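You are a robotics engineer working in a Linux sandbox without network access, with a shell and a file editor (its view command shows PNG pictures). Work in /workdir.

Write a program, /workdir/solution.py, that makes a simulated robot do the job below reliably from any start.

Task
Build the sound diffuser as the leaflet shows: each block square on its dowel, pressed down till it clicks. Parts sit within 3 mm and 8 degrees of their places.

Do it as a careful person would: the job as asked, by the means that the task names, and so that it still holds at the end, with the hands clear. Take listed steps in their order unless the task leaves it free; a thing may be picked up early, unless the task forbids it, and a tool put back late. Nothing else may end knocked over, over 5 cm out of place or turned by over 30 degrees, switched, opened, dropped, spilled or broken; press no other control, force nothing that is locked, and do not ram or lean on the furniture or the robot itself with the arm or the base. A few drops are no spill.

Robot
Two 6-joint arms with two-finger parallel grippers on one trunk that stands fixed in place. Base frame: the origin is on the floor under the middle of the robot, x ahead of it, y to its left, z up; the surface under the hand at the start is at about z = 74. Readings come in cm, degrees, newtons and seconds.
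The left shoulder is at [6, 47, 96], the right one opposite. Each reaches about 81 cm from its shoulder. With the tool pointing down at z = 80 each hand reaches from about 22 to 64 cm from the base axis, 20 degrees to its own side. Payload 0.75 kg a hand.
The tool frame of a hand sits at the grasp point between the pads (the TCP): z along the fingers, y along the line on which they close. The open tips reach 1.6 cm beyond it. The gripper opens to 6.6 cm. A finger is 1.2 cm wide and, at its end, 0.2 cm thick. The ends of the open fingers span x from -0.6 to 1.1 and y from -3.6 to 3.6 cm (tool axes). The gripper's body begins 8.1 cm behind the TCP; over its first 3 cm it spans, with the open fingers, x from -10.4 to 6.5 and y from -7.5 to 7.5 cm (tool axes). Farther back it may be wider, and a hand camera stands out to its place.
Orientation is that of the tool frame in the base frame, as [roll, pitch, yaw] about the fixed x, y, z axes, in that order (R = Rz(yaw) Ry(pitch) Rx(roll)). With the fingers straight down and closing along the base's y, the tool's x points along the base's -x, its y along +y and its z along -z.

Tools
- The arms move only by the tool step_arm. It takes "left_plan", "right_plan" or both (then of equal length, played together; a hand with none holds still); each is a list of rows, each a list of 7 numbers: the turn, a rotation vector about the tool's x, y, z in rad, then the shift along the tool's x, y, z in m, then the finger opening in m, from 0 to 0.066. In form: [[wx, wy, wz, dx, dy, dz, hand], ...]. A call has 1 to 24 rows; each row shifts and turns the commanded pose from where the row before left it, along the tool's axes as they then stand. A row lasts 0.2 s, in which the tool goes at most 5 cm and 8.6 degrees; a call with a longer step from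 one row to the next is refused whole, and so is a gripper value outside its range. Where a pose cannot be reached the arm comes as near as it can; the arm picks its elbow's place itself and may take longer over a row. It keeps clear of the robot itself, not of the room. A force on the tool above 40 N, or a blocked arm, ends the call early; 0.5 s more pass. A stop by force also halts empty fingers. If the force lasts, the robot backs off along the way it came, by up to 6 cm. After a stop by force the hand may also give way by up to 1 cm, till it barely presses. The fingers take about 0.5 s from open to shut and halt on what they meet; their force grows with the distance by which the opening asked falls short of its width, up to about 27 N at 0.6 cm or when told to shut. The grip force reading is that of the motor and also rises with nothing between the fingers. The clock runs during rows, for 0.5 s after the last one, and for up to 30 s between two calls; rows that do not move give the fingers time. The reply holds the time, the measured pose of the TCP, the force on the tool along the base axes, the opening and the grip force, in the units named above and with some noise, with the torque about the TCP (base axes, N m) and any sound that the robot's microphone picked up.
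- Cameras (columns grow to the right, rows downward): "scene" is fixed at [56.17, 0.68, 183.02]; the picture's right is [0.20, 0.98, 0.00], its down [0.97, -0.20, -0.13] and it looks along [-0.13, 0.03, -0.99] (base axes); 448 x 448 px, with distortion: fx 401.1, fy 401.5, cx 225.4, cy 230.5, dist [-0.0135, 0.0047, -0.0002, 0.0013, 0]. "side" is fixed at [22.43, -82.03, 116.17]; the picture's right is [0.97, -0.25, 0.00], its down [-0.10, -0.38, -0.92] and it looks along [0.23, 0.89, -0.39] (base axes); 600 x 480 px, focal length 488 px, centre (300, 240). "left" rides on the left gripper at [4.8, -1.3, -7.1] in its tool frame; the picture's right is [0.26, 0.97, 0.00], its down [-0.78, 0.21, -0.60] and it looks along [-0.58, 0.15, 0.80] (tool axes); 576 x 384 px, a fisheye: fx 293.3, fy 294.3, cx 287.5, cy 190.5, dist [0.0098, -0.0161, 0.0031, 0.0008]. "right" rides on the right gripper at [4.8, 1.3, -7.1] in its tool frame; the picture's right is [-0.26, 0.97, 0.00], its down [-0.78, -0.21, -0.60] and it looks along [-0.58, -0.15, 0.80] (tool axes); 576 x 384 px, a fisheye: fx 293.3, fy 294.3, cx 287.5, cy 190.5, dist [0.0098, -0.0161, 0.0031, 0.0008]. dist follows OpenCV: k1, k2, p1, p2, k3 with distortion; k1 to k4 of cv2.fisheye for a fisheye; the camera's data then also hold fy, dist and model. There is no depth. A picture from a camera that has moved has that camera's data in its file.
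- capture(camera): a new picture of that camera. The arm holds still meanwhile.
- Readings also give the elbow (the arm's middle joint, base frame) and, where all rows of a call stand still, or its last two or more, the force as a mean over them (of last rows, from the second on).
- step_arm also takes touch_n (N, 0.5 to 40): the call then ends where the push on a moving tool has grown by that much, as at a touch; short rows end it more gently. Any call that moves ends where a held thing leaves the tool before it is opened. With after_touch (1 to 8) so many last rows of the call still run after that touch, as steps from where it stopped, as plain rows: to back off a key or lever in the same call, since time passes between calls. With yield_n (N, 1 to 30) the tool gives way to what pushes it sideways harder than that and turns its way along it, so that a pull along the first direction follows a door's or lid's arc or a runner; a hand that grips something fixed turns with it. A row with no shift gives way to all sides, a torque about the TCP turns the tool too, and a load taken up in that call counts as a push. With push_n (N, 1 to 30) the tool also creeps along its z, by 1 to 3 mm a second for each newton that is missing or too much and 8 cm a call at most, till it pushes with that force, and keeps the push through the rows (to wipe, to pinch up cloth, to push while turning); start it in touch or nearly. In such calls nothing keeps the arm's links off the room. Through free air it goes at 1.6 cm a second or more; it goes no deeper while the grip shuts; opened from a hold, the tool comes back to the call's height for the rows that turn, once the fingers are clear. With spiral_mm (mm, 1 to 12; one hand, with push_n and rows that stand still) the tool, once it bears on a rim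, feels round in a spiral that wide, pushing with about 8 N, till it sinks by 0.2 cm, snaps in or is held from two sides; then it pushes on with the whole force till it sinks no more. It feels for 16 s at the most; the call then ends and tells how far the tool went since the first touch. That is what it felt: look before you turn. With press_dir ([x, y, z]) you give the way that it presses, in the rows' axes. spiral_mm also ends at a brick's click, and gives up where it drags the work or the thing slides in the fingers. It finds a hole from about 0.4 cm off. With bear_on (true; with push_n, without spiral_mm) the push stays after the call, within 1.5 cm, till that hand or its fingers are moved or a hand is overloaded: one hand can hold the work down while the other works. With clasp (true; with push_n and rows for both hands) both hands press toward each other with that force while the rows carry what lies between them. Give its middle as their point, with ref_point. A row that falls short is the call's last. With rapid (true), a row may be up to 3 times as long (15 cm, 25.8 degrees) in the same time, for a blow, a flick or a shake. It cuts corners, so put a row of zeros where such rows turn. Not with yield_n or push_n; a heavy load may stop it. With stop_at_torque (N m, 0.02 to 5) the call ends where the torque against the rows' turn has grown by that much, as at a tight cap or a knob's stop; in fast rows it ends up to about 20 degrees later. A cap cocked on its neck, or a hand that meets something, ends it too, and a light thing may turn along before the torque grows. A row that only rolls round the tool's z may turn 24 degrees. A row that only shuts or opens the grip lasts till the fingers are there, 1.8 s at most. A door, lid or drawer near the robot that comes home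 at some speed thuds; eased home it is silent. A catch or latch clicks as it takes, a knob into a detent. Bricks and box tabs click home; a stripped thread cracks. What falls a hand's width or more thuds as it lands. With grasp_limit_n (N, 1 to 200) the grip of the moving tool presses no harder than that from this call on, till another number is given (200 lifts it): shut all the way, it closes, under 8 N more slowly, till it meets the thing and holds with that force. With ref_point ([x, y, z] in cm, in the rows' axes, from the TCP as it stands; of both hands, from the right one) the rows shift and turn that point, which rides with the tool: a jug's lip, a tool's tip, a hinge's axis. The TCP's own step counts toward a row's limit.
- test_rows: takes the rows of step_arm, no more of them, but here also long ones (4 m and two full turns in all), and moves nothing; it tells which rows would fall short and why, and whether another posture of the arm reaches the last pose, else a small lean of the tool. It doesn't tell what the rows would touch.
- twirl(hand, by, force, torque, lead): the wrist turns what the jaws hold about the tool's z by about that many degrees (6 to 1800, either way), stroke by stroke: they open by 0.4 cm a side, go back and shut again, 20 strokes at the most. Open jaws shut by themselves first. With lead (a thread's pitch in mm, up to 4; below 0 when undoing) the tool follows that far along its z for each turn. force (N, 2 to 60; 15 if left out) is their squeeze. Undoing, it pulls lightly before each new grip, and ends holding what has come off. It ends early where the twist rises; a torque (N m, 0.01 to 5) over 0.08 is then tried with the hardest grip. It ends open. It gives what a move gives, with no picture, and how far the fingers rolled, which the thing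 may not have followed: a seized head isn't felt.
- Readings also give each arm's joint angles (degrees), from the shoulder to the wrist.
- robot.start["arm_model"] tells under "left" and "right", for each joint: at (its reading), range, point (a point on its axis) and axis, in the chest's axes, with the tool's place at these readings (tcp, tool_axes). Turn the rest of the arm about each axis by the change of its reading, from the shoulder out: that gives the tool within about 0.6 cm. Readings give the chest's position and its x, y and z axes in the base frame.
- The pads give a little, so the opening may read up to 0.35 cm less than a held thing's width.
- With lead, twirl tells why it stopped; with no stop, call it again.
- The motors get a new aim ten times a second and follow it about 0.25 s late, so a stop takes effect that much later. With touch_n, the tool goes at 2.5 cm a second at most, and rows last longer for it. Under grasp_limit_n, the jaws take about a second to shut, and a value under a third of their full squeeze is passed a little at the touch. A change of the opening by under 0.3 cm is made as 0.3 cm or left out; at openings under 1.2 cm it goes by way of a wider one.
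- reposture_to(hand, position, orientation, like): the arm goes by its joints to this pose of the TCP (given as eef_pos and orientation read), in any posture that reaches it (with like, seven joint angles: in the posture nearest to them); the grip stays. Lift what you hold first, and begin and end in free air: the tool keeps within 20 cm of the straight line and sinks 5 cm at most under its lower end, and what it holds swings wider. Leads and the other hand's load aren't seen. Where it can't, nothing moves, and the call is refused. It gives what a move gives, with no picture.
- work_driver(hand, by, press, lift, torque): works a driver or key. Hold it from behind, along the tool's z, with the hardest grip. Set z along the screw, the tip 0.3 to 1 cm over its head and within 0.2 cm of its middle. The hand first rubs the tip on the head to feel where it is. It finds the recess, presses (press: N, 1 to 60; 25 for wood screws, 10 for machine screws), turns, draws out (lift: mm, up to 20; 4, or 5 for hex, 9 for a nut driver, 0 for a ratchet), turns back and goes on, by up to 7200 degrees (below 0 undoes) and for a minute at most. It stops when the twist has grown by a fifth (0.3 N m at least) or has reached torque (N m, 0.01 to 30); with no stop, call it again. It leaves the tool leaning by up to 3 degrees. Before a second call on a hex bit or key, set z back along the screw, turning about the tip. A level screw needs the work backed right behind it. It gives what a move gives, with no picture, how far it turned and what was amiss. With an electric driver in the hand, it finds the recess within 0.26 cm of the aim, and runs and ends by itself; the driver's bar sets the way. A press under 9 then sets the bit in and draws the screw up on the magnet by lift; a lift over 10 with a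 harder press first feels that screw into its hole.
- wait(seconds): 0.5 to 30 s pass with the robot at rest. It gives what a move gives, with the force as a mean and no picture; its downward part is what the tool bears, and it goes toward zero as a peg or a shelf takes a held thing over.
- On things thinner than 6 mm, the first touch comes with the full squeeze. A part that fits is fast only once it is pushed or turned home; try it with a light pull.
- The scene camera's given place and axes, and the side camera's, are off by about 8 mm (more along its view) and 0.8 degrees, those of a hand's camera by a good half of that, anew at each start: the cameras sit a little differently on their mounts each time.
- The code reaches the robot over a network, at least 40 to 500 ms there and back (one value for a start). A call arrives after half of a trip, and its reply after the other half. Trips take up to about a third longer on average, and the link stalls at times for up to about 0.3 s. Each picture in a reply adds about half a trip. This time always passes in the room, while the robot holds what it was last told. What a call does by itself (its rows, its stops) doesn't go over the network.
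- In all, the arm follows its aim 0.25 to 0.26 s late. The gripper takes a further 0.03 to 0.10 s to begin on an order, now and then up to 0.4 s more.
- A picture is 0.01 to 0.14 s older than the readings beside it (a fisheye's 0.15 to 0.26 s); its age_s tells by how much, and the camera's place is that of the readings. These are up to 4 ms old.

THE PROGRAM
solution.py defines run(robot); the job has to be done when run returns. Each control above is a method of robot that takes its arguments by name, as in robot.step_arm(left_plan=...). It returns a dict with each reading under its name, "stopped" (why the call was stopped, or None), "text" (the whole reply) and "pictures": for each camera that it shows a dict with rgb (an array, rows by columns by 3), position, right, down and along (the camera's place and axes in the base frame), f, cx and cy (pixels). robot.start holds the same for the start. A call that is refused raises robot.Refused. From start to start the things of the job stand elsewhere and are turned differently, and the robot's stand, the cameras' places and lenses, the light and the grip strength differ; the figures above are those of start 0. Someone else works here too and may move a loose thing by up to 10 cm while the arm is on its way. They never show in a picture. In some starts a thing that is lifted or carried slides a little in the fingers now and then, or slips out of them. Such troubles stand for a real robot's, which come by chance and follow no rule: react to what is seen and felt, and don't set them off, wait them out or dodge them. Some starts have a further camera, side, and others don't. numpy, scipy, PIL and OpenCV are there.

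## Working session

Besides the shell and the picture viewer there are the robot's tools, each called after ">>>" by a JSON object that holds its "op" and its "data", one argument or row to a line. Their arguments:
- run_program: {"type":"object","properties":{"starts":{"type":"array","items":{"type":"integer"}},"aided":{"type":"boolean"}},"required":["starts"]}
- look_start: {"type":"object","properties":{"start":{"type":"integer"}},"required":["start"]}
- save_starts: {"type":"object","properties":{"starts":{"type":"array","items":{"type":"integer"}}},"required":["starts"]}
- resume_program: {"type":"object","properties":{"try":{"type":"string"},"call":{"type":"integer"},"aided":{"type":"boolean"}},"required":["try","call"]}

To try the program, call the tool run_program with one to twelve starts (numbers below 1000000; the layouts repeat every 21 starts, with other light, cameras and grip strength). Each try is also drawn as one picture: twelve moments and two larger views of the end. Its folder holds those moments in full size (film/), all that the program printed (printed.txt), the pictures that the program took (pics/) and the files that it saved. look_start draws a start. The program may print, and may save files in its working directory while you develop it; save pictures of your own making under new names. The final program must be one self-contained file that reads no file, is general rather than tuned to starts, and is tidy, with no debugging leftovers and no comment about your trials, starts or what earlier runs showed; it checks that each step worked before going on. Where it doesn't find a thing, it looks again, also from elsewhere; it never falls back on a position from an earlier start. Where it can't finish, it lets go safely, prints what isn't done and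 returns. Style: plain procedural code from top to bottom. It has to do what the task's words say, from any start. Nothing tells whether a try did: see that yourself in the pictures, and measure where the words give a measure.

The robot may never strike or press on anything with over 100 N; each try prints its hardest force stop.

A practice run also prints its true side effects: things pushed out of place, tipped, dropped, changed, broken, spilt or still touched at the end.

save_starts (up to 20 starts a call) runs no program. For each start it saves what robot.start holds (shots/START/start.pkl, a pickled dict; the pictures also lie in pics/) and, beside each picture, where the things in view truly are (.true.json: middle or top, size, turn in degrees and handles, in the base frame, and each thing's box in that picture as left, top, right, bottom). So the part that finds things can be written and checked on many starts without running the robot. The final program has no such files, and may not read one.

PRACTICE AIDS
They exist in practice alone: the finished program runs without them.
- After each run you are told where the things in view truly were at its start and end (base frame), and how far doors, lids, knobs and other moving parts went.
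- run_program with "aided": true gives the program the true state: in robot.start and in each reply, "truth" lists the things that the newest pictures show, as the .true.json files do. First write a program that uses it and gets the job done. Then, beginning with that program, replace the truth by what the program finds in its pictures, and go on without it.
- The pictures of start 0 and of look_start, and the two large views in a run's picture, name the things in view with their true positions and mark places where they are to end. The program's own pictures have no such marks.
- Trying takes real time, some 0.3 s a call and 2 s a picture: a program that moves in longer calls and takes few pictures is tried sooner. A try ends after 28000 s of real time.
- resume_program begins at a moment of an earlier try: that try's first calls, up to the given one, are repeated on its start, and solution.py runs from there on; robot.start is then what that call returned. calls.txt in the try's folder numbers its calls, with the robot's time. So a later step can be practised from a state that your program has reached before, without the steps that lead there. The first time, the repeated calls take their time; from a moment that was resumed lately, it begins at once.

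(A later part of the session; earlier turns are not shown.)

```bash
cd /workdir && cat src/h_plan.py
```

```text
# ---------------------------------------------------------------- planning: obstacles, ways, grips

OPEN, SQUEEZE, SHOVE_GAP = 5.6, 1.4, 2.2
CLUTTER_HEIGHT, PLATFORM = 6.5, (19.0, 83.5)
LEANS = [s * a for a in (0, 12, 24, 35, 45, 55, 65, 77, 90, 115, 130, 145, 180) for s in (1, -1)][1:-1]


def heights(world, margin, without=None):
    """The top of the obstacles over each grid cell; they are grown by the margin, loose ones by more."""
    X, Y = np.moveaxis((GRID - world["leaflet"]["foot"][:2, 3]) @ world["leaflet"]["foot"][:2, :2], -1, 0)
    beside = abs(Y) - LEAFLET_HALF[1]
    clutter = np.uint8((world["ground"] <= 0) & (GRID[..., 0] > 30) & ((X < -3) | (beside > 3)))
    clutter = cv2.morphologyEx(clutter, cv2.MORPH_OPEN, np.ones((5, 5)))
    clutter = cv2.dilate(clutter, np.ones((2 * int(margin / GRID_STEP) + 3,) * 2))
    H = np.where(GRID[..., 0] < PLATFORM[0] + margin, PLATFORM[1], TABLE + CLUTTER_HEIGHT * clutter)
    sheet = np.clip((X + margin + 0.8) / np.tan(LEAFLET_LEAN), 0, 2 * LEAFLET_HALF[2] * np.cos(LEAFLET_LEAN) + 1)
    H = np.maximum(H, TABLE + sheet * (beside < margin + 0.8))
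    H[GRID[..., 0] > world["leaflet"]["foot"][0, 3] + 18 - margin] = 200
    boxes = [(t, margin + (0 if t["cell"] or t is world["board"] else 0.35)) for t in world["things"]
             if t["T"] is not None and t["state"] != "held" and not (t["state"] == "lost" and t["sought"])
             and t is not without]
    if world["board"]["T"] is not None:
        half = np.array([DOWEL_RADIUS, DOWEL_RADIUS, DOWEL_HEIGHT])
        boxes += [({"T": world["board"]["T"] @ frame(None, dowel_foot(c)), "half": half}, margin + 0.1) for c in CELLS]
    for box, grown in boxes:
        H = np.maximum(H, cv2.fillConvexPoly(np.zeros(H.shape), footprint(box, grown), corners(box)[:, 2].max()))
    return H.astype(np.float32)


def height_maps(world, without=None):
    """The obstacles' heights with a tight margin and with a roomy one."""
    return [heights(world, 0.15, without), heights(world, 1.0, without)]


def clearances(maps, T, points):
    """For each map of heights and tool pose, how far the lowest of the tool's points is above it."""
    T, points = T.astype(np.float32), points.astype(np.float32)
    P = T[..., :3, :3] @ points.T + T[..., :3, 3:]
    i, j = (np.int32((P[..., k, :] - np.float32(GRID[0, 0, k])) / GRID_STEP + 0.5).clip(0, GRID.shape[k] - 1)
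            for k in (0, 1))
    height = P[..., 2, :] - np.float32(0.6) * (points[:, 2] < -6)
    return [(height - H[i, j]).min(-1) for H in maps]


def carried_points(arm):
    points = hand_points(max(arm["opening"], arm["width"]))
    return np.r_[points, outline(dict(arm["held"], T=arm["held"]["hold"]))] if arm["held"] else points


def raised(T, height):
    return frames(T[..., :3, :3], T[..., :3, 3] + np.asarray(height)[..., None] * EZ)


def other_arm(world, arm):
    return world["arms"][1 - HANDS.index(arm["name"])]


def holder(world):
    return next((arm for arm in world["arms"] if arm["held"]), None)


def travel(world, arm, T, rest=1):
    """Take the tool to the true pose T by the shortest way that stays well above everything."""
    rng, here, goal = world["rng"], true_pose(arm), joints_for(arm, T)
    maps, points = [heights(world, 0.1), heights(world, 2.2)], carried_points(arm)
    base, tool = mounts(arm, arm["flaws"])
    error = joint_error(arm, (arm["q"] + goal) / 2, arm["flaws"])
    other = links(other_arm(world, arm), other_arm(world, arm)["q"])
    other = np.array([other[1], other[2][:3, 3] - 8 * other[2][:3, 2]])
    share = np.linspace(0, 1, 10)[1:, None]
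    # A try: how far the tool rises at the start and at the goal, and how far each joint swerves half way.
    tries = np.c_[rng.uniform(0, 14, (60, 2)), rng.normal(size=(60, 6)) * 0.06]
    tries[:, 3] -= rng.uniform(0, 0.25, 60)
    tries[0] = 0
    buried = max(-clearances(maps, here, points)[0], 0) * np.r_[1 - share[:, 0] ** 2, np.zeros(3 * len(share))]
    edge = min(here[0, 3], T[0, 3], 34) if arm["held"] else 0
    for k in range(8):
        first = joints_for(arm, raised(here, tries[:, 0]), arm["q"])
        last = joints_for(arm, raised(T, tries[:, 1]), goal)
        ways = np.stack(np.broadcast_arrays(arm["q"], first, (first + last) / 2 + tries[:, 2:], last, goal), 1)
        q = (ways[:, :-1, None] * (1 - share) + ways[:, 1:, None] * share).reshape(len(ways), -1, 6)
        drift = np.linspace(1, 0, q.shape[1])[:, None] * (joint_error(arm, arm["q"], arm["flaws"]) - error) \
            + np.linspace(0, 1, q.shape[1])[:, None] * (joint_error(arm, goal, arm["flaws"]) - error)
        poses = base @ forward(arm, q + error + drift) @ tool
        tight, wide = clearances(maps, poses, points)
        steps = np.linalg.norm(np.diff(poses[..., :3, 3], axis=1), axis=-1) + 8 * np.abs(np.diff(q, axis=1)).max(-1)
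        body = poses[..., :3, 3] - 10 * poses[..., :3, 2]
        apart = np.linalg.norm(body[..., None, :] - other, axis=-1).min(-1)
        cramped = min(0, room(arm, ways[0, ::4]).min()) - room(arm, q) - 1
        fault = sum(np.maximum(x, 0).max(1) for x in (-tight - buried, cramped, min(22, apart[0, 0] - 1) - apart))
        risk = ((np.clip(2 - wide[:, 1:], 0, 4) + np.clip(edge - poses[:, 1:, 0, 3], 0, 3)) * steps).sum(1)
        order = np.argsort(steps.sum(1) + 2 * risk + 300 * np.minimum(fault, 0.2) + 20 * fault)
        if k >= 2 and fault[order[0]] == 0:
            break
        tries = np.r_[tries[order[:4]], np.repeat(tries[order[:4]], 12, 0)
                      + rng.normal(size=(48, 8)) * np.r_[2.5, 2.5, np.full(6, 0.05 if fault[order[0]] == 0 else 0.15)]]
        tries[:, :2] = tries[:, :2].clip(0, 22)
    say('      travel', arm['name'], T[:3, 3], 'k', k, 'len %.0f risk %.1f fault %.2f' % (steps[order[0]].sum(), risk[order[0]], fault[order[0]]), 'goal', goal / RAD)  #dbg
    if fault[order[0]] > 0.25:
        world["failed"].append(T)
        raise Setback("no free way for the %s arm" % arm["name"])
    follow(arm, paced(arm, ways[order[0]], 3.0), rest)


def pose_costs(world, arm, T, maps, lift, leeway=0.0, opening=OPEN):
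    """How awkward each tool pose is; infinite if it or the way up from it is blocked or out of reach."""
    cost, tilt = np.full(T.shape[:-2], np.inf), np.arccos(np.clip(-T[..., 2, 2], -1, 1)) / RAD
    wrist = T[..., :3, 3] - arm["hand"] * T[..., :3, 2] - arm["shoulder"]
    near = (tilt < 66 + 8 * leeway) & (np.linalg.norm(wrist, axis=-1) < arm["upper"] + arm["fore"] + 2) \
        & (np.hypot(wrist[..., 0], wrist[..., 1]) > 24)
    U = T[near]
    q = joints_for(arm, np.stack([U, raised(U, np.full(len(U), lift))]), np.array([0.6, 0.6, 1.3, 0, 1, 0]))
    spare = np.where(abs(q[0] - q[1]).max(-1) < 35 * RAD, room(arm, q).min(0), -99) + 3 * leeway
    tight, roomy = clearances(maps, U[spare > 0], hand_points(opening))
    value = np.where(spare > 0, 0.6 * (tilt[near] / 45) ** 3 + 1.5 * np.clip(1 - spare / 10, 0, 1) ** 2, np.inf)
    value += 1.5 * np.clip((45 * RAD + arm["crook"] - q[0, :, 2]) / (20 * RAD), 0, 1) ** 2
    value[spare > 0] += np.where(tight > 0.3 - 0.25 * leeway, 1.5 * (roomy < 0.2), np.inf)
    for F in world["failed"]:
        value += 3 * (np.linalg.norm(U[:, :3, 3] - F[:3, 3], axis=1) < 2) * ((U * F)[:, :3, :3].sum((1, 2)) > 2.93)
    cost[near] = value
    return cost


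def grips_for(kind):
    """Tool frames in a block's frame, each in four quarter turns, and how much each grip is disliked."""
    places = sorted({max(LENGTH[kind] / 2 - depth, 0) for depth in (1.05, 2.2, 9)})
    pairs = [(a, p) for a in LEANS for p in places if abs(a) <= 90 or p == 0]
    pairs += [(a, 1.3 - LENGTH[kind] / 2) for a in LEANS if abs(a) >= 90 and LENGTH[kind] > SIDE]
    lean, place = np.array(pairs).T
    grips = pointing(place[:, None, None] * EZ, np.arange(4) * np.pi / 2, lean[:, None] * RAD) @ frame(None, -PAD)
    return grips, 0.012 * abs(place) * LENGTH[kind]


def rough_grips(block):
    """Tool frames whose fingers meet a block askew or at a corner, which will do to haul it out, and their dislike."""
    R, half, poses, dislike = block["T"][:3, :3], block["half"], [], []
    up = abs(R[2]).argmax()
    place, shallow, flip, lean, cant, skew = (a.ravel() for a in np.meshgrid(
        [-1, -0.5, 0, 0.5, 1], [0, 1], [0, np.pi], np.arange(-65, 66, 13) * RAD, np.arange(-27, 28, 9) * RAD,
        np.arange(-22, 23, 11) * RAD))
    for across in np.nonzero((np.arange(3) != up) & (half < 2.6))[0]:
        along, z = 3 - up - across, R[:, up] * np.sign(R[2, up])
        height = np.where(shallow, half[up] - 0.5, max(half[up] - 2, 0) + 0.8 * abs(cant))
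        turn = rz(skew + np.pi / 2) @ ry(cant) @ rz(-np.pi / 2)
        face = frame(np.c_[R[:, along], np.cross(z, R[:, along]), z], block["T"][:3, 3])
        poses.append(face @ frames(turn, np.c_[place * (half[along] - 0.9), 0 * place, height])
                     @ pointing(np.zeros(3), flip, lean) @ frame(None, -PAD - 0.4 * EZ))
        fits = np.hypot(cant, skew) < np.where(shallow | (half[across] > 2.1), 12, 30) * RAD
        dislike.append(np.where(fits, 25 * (cant ** 2 + skew ** 2) + place ** 2 + 3 * shallow, np.inf))
    poses, dislike = np.concatenate(poses), np.concatenate(dislike)
    return poses[np.isfinite(dislike)], dislike[np.isfinite(dislike)]


def free_spots(world, H, radius):
    room_round = cv2.distanceTransform(np.uint8((H < TABLE + 0.1) & (world["ground"] > 0)), cv2.DIST_L2, 5) * GRID_STEP
    usable = (room_round > radius + 1.2) & within(GRID, SET_DOWN)
    spots, worth = GRID[::4, ::4][usable[::4, ::4]], np.minimum(room_round[::4, ::4][usable[::4, ::4]] - radius, 5)
    chosen = []
    for k in np.argsort(-worth + 0.05 * abs(spots[:, 1]) + world["rng"].uniform(0, 1.5, len(spots))):
        if len(chosen) < 22 and all(np.hypot(*(spots[k] - spot)) > 6.5 for spot in chosen):
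            chosen.append(spots[k])
    return chosen


def neighbours(world, cell):
    """The seated blocks round a cell: the step to each (along the board's x and y) and its length."""
    return [((cell[0] - t["cell"][0], cell[1] - t["cell"][1]), LENGTH[t["kind"]]) for t in on_board(world)[1:]
            if max(abs(cell[0] - t["cell"][0]), abs(cell[1] - t["cell"][1])) == 1]


def entry_height(world, cell):
    return max([DOWEL_HEIGHT] + [length for _, length in neighbours(world, cell)]) + 1.4


def station_costs(world, arm, cell, stations, grips, maps, leeway, opening=OPEN):
    """Costs of the grips (in four quarter turns) at the cell's seat, which is the first station, and at the others."""
    T = stations[:, None, None] @ grips
    seat = pose_costs(world, arm, T[:1], maps, entry_height(world, cell) + 0.3, leeway)
    camera_up = np.clip(T[:1, ..., 2, 0], 0, 1)
    beside = np.abs((grips @ arm["mount"])[..., :2, 3]).max(-1)
    sees_no_side = (LENGTH[PLAN[cell[0]][cell[1]]] - 2.5) * np.clip((3.6 - beside) / 0.8, 0, 1)
    return np.r_[2 * seat + 1.5 * camera_up + sees_no_side, pose_costs(world, arm, T[1:], maps, 4.5, leeway, opening)]


def make_plan(world, cell, leeway, without=None):
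    """Stations for the cell's block (its seat and places on the table for gripping it anew), and the cost of
    the rest of the job from each station and from each grip of each arm."""
    kind = PLAN[cell[0]][cell[1]]
    maps, (grips, dislike) = height_maps(world, without), grips_for(kind)
    stations, upright, flat = [seat_pose(world["board"], cell)], SIDE / np.sqrt(2), np.hypot(SIDE, LENGTH[kind]) / 2
    for posture, yaws, radius in (("stands", 3, upright), ("inverted", 3, upright), ("lies", 12, flat)):
        for spot in free_spots(world, maps[0], radius):
            yaw = world["rng"].uniform(0, 1) + np.arange(yaws) * np.pi / 6
            stations += list(frames(rz(yaw), np.r_[spot, 0]) @ resting(kind, posture))
    stations = np.array(stations)
    cost = np.stack([station_costs(world, arm, cell, stations, grips, maps, leeway).min(-1)
                     for arm in world["arms"]], 1)
    value = np.r_[0, np.full(len(stations) - 1, np.inf)]
    for _ in range(4):
        onward = (cost + value[:, None, None]).min(0) + dislike
        value[1:] = 4 + (cost[1:] + onward).min((1, 2))
    return {"stations": stations, "value": value, "onward": onward, "grips": grips, "maps": maps}


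def choose_grip(world, plan, block, leeway):
    """The cheapest way to take a block: its cost, the arm and the grip."""
    maps = height_maps(world, block)
    cost = np.array([pose_costs(world, arm, block["T"] @ plan["grips"], maps, 4.5, leeway, OPEN - 0.7 * leeway)
                     for arm in world["arms"]]) + plan["onward"][..., None]
    hand, grip, turn = np.unravel_index(cost.argmin(), cost.shape)
    return cost.min(), world["arms"][hand], plan["grips"][grip, turn]


def choose_rough_grip(world, block):
    """The cheapest way to haul a block out: its cost, the arm, the grip and the opening to approach with."""
    maps, (poses, dislike) = height_maps(world, block), rough_grips(block)
    spans, best = 2 * abs(poses[:, :3, 1] @ block["T"][:3, :3]) @ block["half"], (np.inf, None, None, None)
    for arm in world["arms"]:
        for opening in (WIDE_OPEN, OPEN - 0.7):
            cost = pose_costs(world, arm, poses, maps, 4.5, 0.7, opening) + dislike
            cost += 0 if opening == WIDE_OPEN else np.where(spans < opening - 0.8, 2, np.inf)
            best = min(best, (cost.min(), arm, inv(block["T"]) @ poses[cost.argmin()], opening), key=lambda e: e[0])
    return best


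def choose_station(world, arm, cell, may_seat=True):
    """Where the held block goes next (at worst, back to where it was): its pose, and whether that is its seat."""
    block = arm["held"]
    for leeway in (0.0, 1.0):
        plan = make_plan(world, cell, leeway)
        grips, opening = (QUARTERS @ inv(block["hold"]))[None], WIDE_OPEN if block["askew"] else OPEN
        cost = station_costs(world, arm, cell, plan["stations"], grips, plan["maps"], leeway + 0.6, opening)[:, 0]
        cost += np.minimum(plan["value"], 50)[:, None]
        if block["askew"]:
            cost[(plan["stations"][:, None] @ QUARTERS)[..., 2, :3] @ block["T"][2, :3] < 0.7] = np.inf
        if block["askew"] or not may_seat:
            cost[0] = np.inf
        station, turn = np.unravel_index(cost.argmin(), cost.shape)
        say('    station', station, plan['stations'][station][:3, 3], 'cost %.1f' % cost.min(), 'seat', cost[0])  #dbg
        if cost.min() < 50 or leeway and np.isfinite(cost.min()):
            return plan["stations"][station] @ QUARTERS[turn], station == 0
    if block["level"]:
        return block["T"], False
    raise Setback("no place for the held block")


def fingertip_poses(point):
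    """Tool frames that put the ends of the shut fingers at a point."""
    heading, tilt, roll = np.meshgrid(np.arange(24) * np.pi / 12, np.arange(0, 56, 9) * RAD, [0, np.pi])
    T = pointing(point, heading.ravel(), tilt.ravel(), roll.ravel())
    front, back = FINGER[0][:2, 0]
    T[:, :3, 3] -= T[:, :3, :3] @ [(front + back) / 2, 0, TIP[2]] - np.outer(abs(T[:, 2, 0]) * (front - back) / 2, EZ)
    return T


def choose_shove(world, block):
    """The best way to push a block toward open ground with the shut fingers: cost, arm, first pose and stroke."""
    others, middle = [t for t in known(world) + scenery(world) if t is not block], block["T"][:3, 3]
    maps, rest = height_maps(world), height_maps(world, block)
    from_board, best = unit((middle - world["board"]["T"][:3, 3]) * [1, 1, 0]), (np.inf, None, None, None)
    for way, far in product(rz(np.arange(24) * np.pi / 12)[..., 0], (5.0, 3.0)):
        half_way, there = (shifted(block["T"], way * far * share) for share in (0.5, 1))
        tight, roomy = clearances(rest, there, outline(dict(block, T=np.eye(4))))
        outward = not min(SET_DOWN[0], middle[0] - 0.1) < there[0, 3] < max(SET_DOWN[1], middle[0] + 0.1)
        if collides(dict(block, T=half_way), others) or tight < -0.7 or outward:
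            continue
        back, stroke = ((middle - corners(block)) @ way).max() + SHOVE_GAP, (far + SHOVE_GAP) * way
        T = np.concatenate([fingertip_poses(middle - back * way + height * EZ) for height in (-0.3, 1.1)])
        dislike = 2 * (roomy < -0.7) + 2 * abs(T[:, :3, 1] @ way) + 0.5 * T[:, 2, 3] - far * (0.4 + way @ from_board)
        for arm in world["arms"]:
            cost = pose_costs(world, arm, T, maps, 3.0, 1.0, 0.0) + dislike
            for share in (0.3, 0.6, 1):
                later = frames(T[:, :3, :3], T[:, :3, 3] + share * stroke)
                cost += pose_costs(world, arm, later, rest, 3.0, 1.0, 0.0) / 3
            best = min(best, (cost.min(), arm, T[cost.argmin()], stroke), key=lambda entry: entry[0])
    return best


def choose_viewpoint(world, points, normals):
    """The arm and tool pose from which the camera sees most of these points, each from the side of its normal."""
    rng, best = world["rng"], (0.0, None, None)
    maps, bodies = [heights(world, 2.2)], known(world) + scenery(world)
    for arm in [holder(world)] if holder(world) else world["arms"]:
        aim = rng.integers(len(points), size=1500)
        p = points[aim] + rng.normal(size=(1500, 3)) * [9, 9, 0] + 7 * normals[aim] * [1, 1, 0]
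        p[:, 2] = rng.uniform(TABLE + 8, TABLE + 22, 1500)
        outward = np.arctan2(*(p - arm["shoulder"]).T[1::-1])
        heading, tilt = outward + rng.normal(size=1500) * 0.8, rng.uniform(0, 0.9, 1500)
        T = pointing(p, heading, tilt, rng.uniform(-np.pi, np.pi, 1500))
        T = T[(room(arm, joints_for(arm, T, arm["q"])) > 6) & (clearances(maps, T, carried_points(arm))[0] > 2.5)
              & (p[:, 0] > 24)]
        cams = T @ arm["mount"]
        way = cams[:, None, :3, 3] - points
        pic = world["robot"].start["pictures"][arm["name"]]
        mask = cv2.dilate(finger_mask(pic, arm["mount"], max(arm["width"], OPEN)), np.ones((51, 51)))
        worth = in_sight({"mask": mask}, project(pic, -way @ cams[:, :3, :3]), 35) \
            * np.clip(30 * (way * normals).sum(-1) / (way ** 2).sum(-1) - 0.25, 0, 1)
        for k in np.argsort(-worth.sum(1))[:25]:
            eye = cams[k, :3, 3]
            free = cast(eye, unit(points - eye), bodies)[0] > np.linalg.norm(way[k], axis=1) - 0.3
            score = (worth[k] * free).sum() * (1 if arm is world["busy"] else 0.8)
            if score > best[0]:
                best = (score, arm, T[k])
    return best[1:]
```

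```bash
cd /workdir && cat src/d_vision.py
```

```text
# ---------------------------------------------------------------- pictures: colours

KINDS = ("other", "board", "cream", "orange", "teal", "brown")

# Lightness, redness and blueness (logarithms, against the table's grey) in light, glare and shade:
# kind, share, mean, spread.
COLOURS = (
    ("other", 1.0, (0.0, 0.0, 0.0), (0.15, 0.025, 0.03)),
    ("other", 0.6, (-0.35, 0.0, 0.01), (0.25, 0.025, 0.035)),
    ("other", 0.4, (0.08, -0.15, -0.08), (0.12, 0.035, 0.03)),
    ("other", 0.2, (-0.3, -0.15, -0.06), (0.2, 0.04, 0.04)),
    ("other", 0.5, (-1.1, 0.0, 0.07), (0.5, 0.05, 0.06)),
    ("other", 0.2, (0.45, 0.0, -0.06), (0.15, 0.018, 0.022)),
    ("other", 0.05, (-0.2, 0.0, -0.1), (0.8, 0.4, 0.4)),
    ("board", 1.0, (0.17, 0.17, -0.28), (0.18, 0.03, 0.06)),
    ("board", 0.3, (0.2, 0.11, -0.26), (0.08, 0.04, 0.04)),
    ("board", 0.25, (-0.2, 0.125, -0.14), (0.25, 0.02, 0.045)),
    ("board", 0.3, (-0.5, 0.22, -0.29), (0.3, 0.04, 0.09)),
    ("cream", 0.7, (0.44, 0.03, -0.18), (0.12, 0.035, 0.035)),
    ("cream", 0.4, (0.36, -0.08, -0.07), (0.08, 0.04, 0.08)),
    ("cream", 0.4, (-0.3, 0.09, -0.19), (0.3, 0.03, 0.035)),
    ("orange", 1.0, (-0.11, 0.48, -0.42), (0.2, 0.07, 0.1)),
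    ("orange", 0.4, (0.03, 0.36, -0.34), (0.12, 0.05, 0.07)),
    ("orange", 0.2, (-0.5, 0.44, -0.23), (0.35, 0.045, 0.06)),
    ("orange", 0.7, (-0.9, 0.56, -0.49), (0.3, 0.07, 0.13)),
    ("teal", 1.0, (0.06, -0.55, 0.02), (0.22, 0.12, 0.035)),
    ("teal", 0.7, (-0.7, -0.55, 0.04), (0.3, 0.13, 0.04)),
    ("brown", 1.0, (-0.5, 0.22, -0.02), (0.2, 0.05, 0.04)),
    ("brown", 0.7, (-1.25, 0.26, -0.03), (0.28, 0.055, 0.05)),
)


def tones(rgb):
    v = np.log(rgb.astype(np.float32) + 6)
    return np.stack([v[..., 1], v[..., 0] - v[..., 1], v[..., 2] - v[..., 1]], -1)


def table_tone(pic, cam):
    """The grey of the table top: the commonest dull colour where the table must be."""
    h, w = pic["rgb"].shape[:2]
    uv = np.stack(np.meshgrid(np.arange(2, w, 4), np.arange(2, h, 4)), -1).reshape(-1, 2)
    d = rays(pic, uv.astype(float)) @ cam[:3, :3].T
    P = cam[:3, 3] + d * ((TABLE - cam[2, 3]) / np.minimum(d[:, 2:], -1e-3))
    c = tones(cv2.blur(pic["rgb"], (3, 3)))[uv[:, 1], uv[:, 0]]
    dull = (c[:, 0] > 4.2) & (abs(c[:, 1] - 0.06) < 0.14) & (abs(c[:, 2] + 0.1) < 0.2)
    inside = dull & within(P, BARE_TOP)
    c = c[inside] if inside.sum() > 50 else c[dull]
    some = c[::max(1, len(c) // 300)]
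    close = (np.abs(some[:, None] - c[None]) < (0.25, 0.025, 0.03)).all(-1)
    return np.median(c[close[close.sum(1).argmax()]], 0)


def classify(rgb, grey):
    """For each pixel, how likely it shows each of KINDS.

    Where red is overexposed, a thing may be redder than it looks; where green is too, white may be cream."""
    t, clipped = tones(rgb) - np.float32(grey), rgb[..., 0] > 246
    t[..., 2] -= 0.08 * t[..., 0]
    p = np.full(t.shape[:2] + (len(KINDS),), 1e-6, np.float32)
    for kind, share, mean, width in COLOURS:
        z = (t - np.float32(mean)) / np.float32(width)
        z[clipped, 1] = np.maximum(z[clipped, 1] + 0.7, 0)
        weight = np.where(clipped, width[1] / 0.05, 1).astype(np.float32) * np.float32(share / np.prod(width))
        p[..., KINDS.index(kind)] += weight / (1 + np.einsum("ijk,ijk->ij", z, z) / 8) ** 5.5
    p[..., 2] += 0.8 * p[..., 0] * (clipped & (rgb[..., 1] > 240))
    return p / p.sum(-1, keepdims=True)


def finger_mask(pic, mount, opening):
    mask = np.zeros(pic["rgb"].shape[:2], np.uint8)
    share = np.linspace(0, 1, 5)[:, None, None, None]
    for side in (-1, 1):
        for piece in FINGER:
            P = on_finger(piece, side, opening)
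            P = (P[:, None] * share + P[None] * (1 - share)).reshape(-1, 3)
            cv2.fillConvexPoly(mask, cv2.convexHull(np.int32(project(pic, apply(inv(mount), P)).round())), 1)
    v, u = np.indices(mask.shape)
    mask[np.hypot(u - pic["cx"], v - pic["cy"]) > 1.04 * pic["f"]] = 1
    return cv2.dilate(mask, np.ones((5, 5), np.uint8))


def make_view(pic, rig, mount, grey, opening=None):
    """A picture with the pose of what carries the camera (rig) and the camera's place on it (mount)."""
    h, w = pic["rgb"].shape[:2]
    step = 2 if opening is None else 3
    mask = np.zeros((h, w), np.uint8) if opening is None else finger_mask(pic, mount, opening)
    soft = np.sqrt(cv2.GaussianBlur(pic["rgb"].astype(np.float32), (0, 0), 0.6) + 4)
    return {"pic": pic, "rig": rig, "mount": mount, "mask": mask, "soft": soft,
            "kinds": classify(cv2.GaussianBlur(pic["rgb"].astype(np.float32), (0, 0), 0.7), grey),
            "light": np.log(soft[..., 1] ** 2 + 2) - grey[0], "step": step,
            "grid": np.stack(np.meshgrid(np.arange(0.0, w, step), np.arange(0.0, h, step)), -1)}


def eye_of(view):
    return (view["rig"] @ view["mount"])[:3, 3]


def hide(view, P, margin):
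    """Mask what the hull of these points covers."""
    hull = cv2.convexHull(np.int32(pixels(view, P).clip(-3000, 3000).round()))
    cv2.fillConvexPoly(view["mask"], hull, 1)
    cv2.polylines(view["mask"], [hull], True, 1, 2 * margin + 1)


def pixels(view, P):
    return project(view["pic"], apply(inv(view["rig"] @ view["mount"]), P))


def in_sight(view, uv, margin=2):
    h, w = view["mask"].shape
    ok = (uv[..., 0] >= margin) & (uv[..., 0] < w - 1 - margin) & (uv[..., 1] >= margin) & (uv[..., 1] < h - 1 - margin)
    u, v = np.clip(uv[..., 0] + 0.5, 0, w - 1).astype(int), np.clip(uv[..., 1] + 0.5, 0, h - 1).astype(int)
    return ok & (view["mask"][v, u] == 0)


def sample(image, uv):
    flat = uv.reshape(-1, 2).astype(np.float32)
    n = len(flat)
    grid = np.zeros((n // 512 + 1, 512, 2), np.float32)
    grid.reshape(-1, 2)[:n] = flat
    layers = image.reshape(image.shape[:2] + (-1,))
    out = [cv2.remap(np.ascontiguousarray(layers[..., i:i + 3]), grid, None, cv2.INTER_LINEAR,
                     borderMode=cv2.BORDER_REPLICATE).reshape(grid.shape[0] * 512, -1)[:n]
           for i in range(0, layers.shape[2], 3)]
    return np.concatenate(out, 1).reshape(uv.shape[:-1] + image.shape[2:])


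def trace(view, uv, bodies):
    """What the model shows at these pixels: the points hit and their bodies."""
    cam = view["rig"] @ view["mount"]
    d = rays(view["pic"], uv) @ cam[:3, :3].T
    t, index = cast(cam[:3, 3], d, bodies)
    return cam[:3, 3] + d * t[:, None], index


def kind_numbers(bodies):
    return np.array([KINDS.index(b["kind"]) if b["kind"] in KINDS else 0 for b in bodies] + [0])


# ---------------------------------------------------------------- pictures: fitting the model's edges

def box_edges(view, body, spacing):
    """Points along a box's edges that face the camera: place, direction, outward direction, whether outline."""
    eye = apply(inv(body["T"]), eye_of(view))
    half, out = body["half"], []
    for a in range(3):
        i, j = (a + 1) % 3, (a + 2) % 3
        for si in (-1, 1):
            for sj in (-1, 1):
                lean = np.array([si * eye[i] - half[i], sj * eye[j] - half[j]])
                if lean.max() <= 0:
                    continue
                mid = np.zeros(3)
                mid[i], mid[j] = si * half[i], sj * half[j]
                scale = view["pic"]["f"] / np.linalg.norm(eye - mid)
                thin = lean / np.linalg.norm(eye - mid) * 2 * half[[j, i]] * scale
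                if thin.min() > 0 and thin.min() < 3:
                    continue
                length = 2 * half[a] * scale * np.sqrt(1 - unit(eye - mid)[a] ** 2)
                n = int(np.clip(length / spacing, 2, 40))
                P = mid + np.outer((np.arange(n) + 0.5) / n * 1.8 - 0.9, np.eye(3)[a] * half[a])
                outward = np.sign(mid)
                out.append(np.c_[P, np.tile(np.r_[np.eye(3)[a], outward, lean.min() <= 0], (n, 1))])
    return np.concatenate(out) if out else np.zeros((0, 10))


def dowel_edges(view, board):
    eye = apply(inv(board["T"]), eye_of(view))
    out = []
    for cell in CELLS:
        foot = dowel_foot(cell)
        if view["pic"]["f"] * DOWEL_RADIUS / np.linalg.norm(eye - foot) < 2.5:
            continue
        toward = np.arctan2(*(eye - foot)[1::-1])
        for a in toward + np.arange(8) * np.pi / 4:
            n = np.array([np.cos(a), np.sin(a), 0])
            out.append(np.r_[foot + DOWEL_RADIUS * n + DOWEL_HEIGHT * EZ, np.cross(EZ, n), n, 2])
        if np.hypot(*(eye - foot)[:2]) > 0.45 * eye[2]:
            for a in (toward - np.pi / 2, toward + np.pi / 2):
                n = np.array([np.cos(a), np.sin(a), 0])
                out += [np.r_[foot + DOWEL_RADIUS * n + z * DOWEL_HEIGHT * EZ, EZ, n, 3] for z in (0.35, 0.7)]
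    return np.array(out).reshape(-1, 10)


def visible_edges(view, bodies, chosen, spacing):
    """The chosen bodies' edge points that nothing hides, with the kinds expected on their two sides."""
    cam = view["rig"] @ view["mount"]
    local, owner = [np.zeros((0, 10))], []
    for i in chosen:
        e = box_edges(view, bodies[i], spacing)
        if bodies[i]["kind"] == "board":
            e = np.r_[e, dowel_edges(view, bodies[i])]
        local.append(e)
        owner += [i] * len(e)
    local, owner = np.concatenate(local), np.array(owner, int)
    T = np.array([b["T"] for b in bodies])[owner]
    P = np.einsum("nij,nj->ni", T[:, :3, :3], local[:, :3]) + T[:, :3, 3]
    uv = pixels(view, P)
    keep = in_sight(view, uv, 3) & ((P - cam[:3, 3]) @ cam[:3, 2] > 1)
    local, owner, T, P, uv = local[keep], owner[keep], T[keep], P[keep], uv[keep]
    along = unit(pixels(view, P + 0.01 * np.einsum("nij,nj->ni", T[:, :3, :3], local[:, 3:6])) - uv)
    normal = along[:, ::-1] * [1, -1]
    outward = pixels(view, P + 0.01 * np.einsum("nij,nj->ni", T[:, :3, :3], local[:, 6:9])) - uv
    normal *= np.where((outward * normal).sum(1) < 0, -1, 1)[:, None]
    distance = np.linalg.norm(P - cam[:3, 3], axis=1)
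    keep = np.ones(len(P), bool)
    for step in (-2.5, 0.0, 2.5):
        Q, index = trace(view, uv + step * normal, bodies)
        nearer = np.linalg.norm(Q - cam[:3, 3], axis=1) < distance - 0.25
        keep &= ~(nearer & (index != owner) & (index >= 0)) & in_sight(view, uv + step * normal)
    kinds = kind_numbers(bodies)
    edges = {"local": local[:, :3], "type": local[:, 9], "owner": owner, "uv": uv, "normal": normal,
             "inside": kinds[owner], "outside": kinds[index]}
    return {k: v[keep] for k, v in edges.items()}


def edge_strengths(view, edges, reach):
    """How much each place along an edge point's normal looks like that edge."""
    steps = np.arange(-reach - 3, reach + 4)
    track = edges["uv"][:, None] + steps[None, :, None] * edges["normal"][:, None]
    side = edges["normal"][:, None, ::-1] * [1, -1] * np.where(edges["type"] < 2, 1.3, 0.5)[:, None, None]
    colour = sample(view["soft"], np.stack([track - side, track, track + side])).mean(0)
    change = colour[:, 4:-2] - colour[:, 2:-4]
    light = change.mean(-1)
    strength = np.sqrt(light ** 2 + 6 * ((change - light[..., None]) ** 2).mean(-1))
    kinds = sample(view["kinds"], track)
    board, cream = kinds[..., 1].copy(), kinds[..., 2].copy()
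    kinds[..., 1] += cream * np.where(edges["outside"] == 2, 0.4, 0.8)[:, None]
    kinds[..., 2] += board * np.where(edges["outside"] == 1, 0.55, 0.8)[:, None]
    own = np.take_along_axis(kinds, edges["inside"][:, None, None], 2)[..., 0]
    inner, outer = np.maximum(own[:, :-6], own[:, 1:-5]), np.minimum(own[:, 6:], own[:, 5:-1])
    border = ((edges["type"] == 1) & (edges["outside"] != edges["inside"]))[:, None]
    likely = (0.1 + inner) * np.where(border, 1.1 - outer, 0.1 + np.maximum(own[:, 6:], own[:, 5:-1]))
    likely = np.where((edges["type"] == 3)[:, None] & (light < 0), 0, likely)
    seen = in_sight(view, track)
    return strength, likely * (seen[:, :-6] & seen[:, 3:-3] & seen[:, 6:])


def find_edges(view, edges, reach):
    """The offset of the best picture edge along each normal, and a weight for it."""
    strength, likely = edge_strengths(view, edges, reach + 1)
    peak = (strength[:, 1:-1] >= strength[:, :-2]) & (strength[:, 1:-1] > strength[:, 2:])
    steps = np.arange(-reach, reach + 1)
    quality = peak * likely[:, 1:-1] * strength[:, 1:-1] ** 2 / (strength[:, 1:-1] ** 2 + 0.5 ** 2)
    k = (quality * np.sqrt(strength[:, 1:-1]) * np.exp(-(steps / reach) ** 2)).argmax(1)
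    n = np.arange(len(k))
    a, b, c = strength[n, k], strength[n, k + 1], strength[n, k + 2]
    return steps[k] + np.clip(0.5 * (a - c) / np.minimum(a - 2 * b + c, -1e-6), -0.5, 0.5), np.minimum(quality[n, k], 1)


def spread(shift, turn):
    """Covariance of a pose from its spreads (cm and degrees; one number or three each)."""
    return np.diag(np.r_[np.ones(3) * shift, np.ones(3) * turn * RAD] ** 2 + 1e-10)


def fit(view, bodies, free, prior, reaches=(10, 7, 5, 3, 2, 2), start=None):
    """Move the rig and the free bodies (their indices) till the model's edges lie on the picture's.

    The prior is the covariance of their nudges. Returns the picture's pull on the nudges, its information
    matrix, and for each body how many edge points were in sight and how many were found."""
    rig0, poses0 = view["rig"], [bodies[i]["T"] for i in free]
    y, pull, told, tally = np.zeros(len(prior)), np.zeros(len(prior)), np.zeros(prior.shape), np.zeros((len(bodies), 2))
    if start is not None:
        y[:6] = gap(rig0, start)
    slot = np.zeros(len(bodies), int)
    slot[free] = np.arange(len(free))

    def settle():
        view["rig"] = nudged(rig0, y[:6])
        for k, i in enumerate(free):
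            bodies[i]["T"] = nudged(poses0[k], y[6 + 6 * k:12 + 6 * k])

    settle()
    for reach in reaches:
        edges = visible_edges(view, bodies, free, 6)
        owner, normal = edges["owner"], edges["normal"]
        if len(owner) == 0:
            break
        offset, weight = find_edges(view, edges, reach)
        goal = edges["uv"] + offset[:, None] * normal
        weight *= np.where(edges["type"] == 0, 0.5, 1.0)
        for _ in range(3):
            T = np.array([b["T"] for b in bodies])[owner]
            P = np.einsum("nij,nj->ni", T[:, :3, :3], edges["local"]) + T[:, :3, 3]
            uv = pixels(view, P + 1e-3 * np.r_[np.zeros((1, 3)), np.eye(3)][:, None])
            miss, g = ((goal - uv[0]) * normal).sum(1), ((uv[1:] - uv[0]) * normal).sum(2).T / 1e-3
            J = np.zeros((len(P), len(free) + 1, 6))
            J[:, 0] = -np.c_[g, np.cross(P - view["rig"][:3, 3], g)]
            J[np.arange(len(P)), slot[owner] + 1] = np.c_[g, np.cross(P - T[:, :3, 3], g)]
            J = J.reshape(len(P), -1)
            w = weight / (1 + (miss / (0.3 * reach)) ** 2) / max(1.1, reach / 3) ** 2
            told = J.T @ (J * w[:, None])
            pull = np.linalg.solve(np.eye(len(y)) + told @ prior, J.T @ (w * miss) + told @ y)
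            y = prior @ pull
            settle()
        good = (abs(miss) < 1.2) & (weight > 0.1)
        tally = np.stack([np.bincount(owner, None, len(bodies)), np.bincount(owner, good, len(bodies))], 1)
        view["edges"] = (uv[0], goal, good)  #dbg
    return pull, told, tally


def rough_rig(view, bodies, cov, rounds=5):
    """The rig's pose at which the model's colours best cover the picture's, by a shrinking random search."""
    rng = np.random.default_rng(0)
    h, w = view["mask"].shape
    step = 8 if view["pic"].get("model") == "fisheye" else 4
    uv = np.stack(np.meshgrid(np.arange(2, w, step), np.arange(2, h, step)), -1).reshape(-1, 2).astype(float)
    rig0, best = view["rig"], np.zeros(6)
    cov = cov + 1e-10 * np.eye(6)
    root, info = np.linalg.cholesky(cov), np.linalg.inv(cov)
    gain = np.log((view["kinds"] + 0.1) / (view["kinds"][..., :1] + 0.1)) * (view["mask"][..., None] == 0)
    for k in range(rounds):
        P, index = trace(dict(view, rig=nudged(rig0, best)), uv, bodies)
        kind = kind_numbers(bodies)[index]
        P, kind = P[kind > 0], kind[kind > 0]
        if len(P) < 5:
            break
        share = np.where(kind == 1, 0.4, 1.0)
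        smooth = cv2.blur(gain, (1 + 2 * max(0, 4 - k),) * 2)
        tries = best + np.r_[np.zeros((1, 6)), rng.normal(size=(120, 6)) @ root.T * 0.55 ** k]
        cams = np.array([inv(nudged(rig0, d) @ view["mount"]) for d in tries])
        at = project(view["pic"], P @ cams[:, :3, :3].transpose(0, 2, 1) + cams[:, None, :3, 3]).round().astype(int)
        value = smooth[at[..., 1].clip(0, h - 1), at[..., 0].clip(0, w - 1), kind] @ share
        best = tries[np.argmax(value - 2 * np.einsum("ni,ij,nj->n", tries, info, tries))]
    return nudged(rig0, best)


def find_mount(pics, mount, opening):
    """The hand camera's true place, from where the two fingertips show in pictures of different ground."""
    light = cv2.GaussianBlur(np.max([p["rgb"].max(-1) for p in pics], 0).astype(np.float32), (0, 0), 0.7)
    light = cv2.resize(light, None, fx=4, fy=4, interpolation=cv2.INTER_LINEAR)
    pic, A, b = pics[0], [np.eye(3) * 0.03], [mount[:3, 3] * 0.03]
    for side in (-1, 1):
        tip = on_finger(TIP, side, opening)
        uv = project(pic, apply(inv(mount), tip))
        ahead = unit(project(pic, apply(inv(mount), tip + [0.2, -0.15 * side, 1])) - uv)
        corner = np.maximum(np.int32((uv - 70) * 4), 0)
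        patch = light[corner[1]:corner[1] + 560, corner[0]:corner[0] + 560]
        low, high = np.percentile(patch, (4, 70))
        dark = cv2.morphologyEx(np.uint8(patch < low + min(0.4 * (high - low), 45)), cv2.MORPH_OPEN, np.ones((5, 5)))
        _, label, stats, _ = cv2.connectedComponentsWithStats(dark)
        if len(stats) < 2:
            return mount
        v, u = np.nonzero(label == 1 + stats[1:, cv2.CC_STAT_AREA].argmax())
        found = (np.c_[u, v] + corner + 0.5) / 4 - 0.5
        found = found[np.argsort(found @ ahead)[-6:]].mean(0) + 1.5 * ahead
        DBG.setdefault('tips', []).append(found)  #dbg
        d = mount[:3, :3] @ rays(pic, found)
        A.append(np.eye(3) - np.outer(d, d))
        b.append(A[-1] @ tip)
    place = np.linalg.lstsq(np.concatenate(A), np.concatenate(b), rcond=None)[0]
    return frame(mount[:3, :3], place) if np.linalg.norm(place - mount[:3, 3]) < 3 else mount
```

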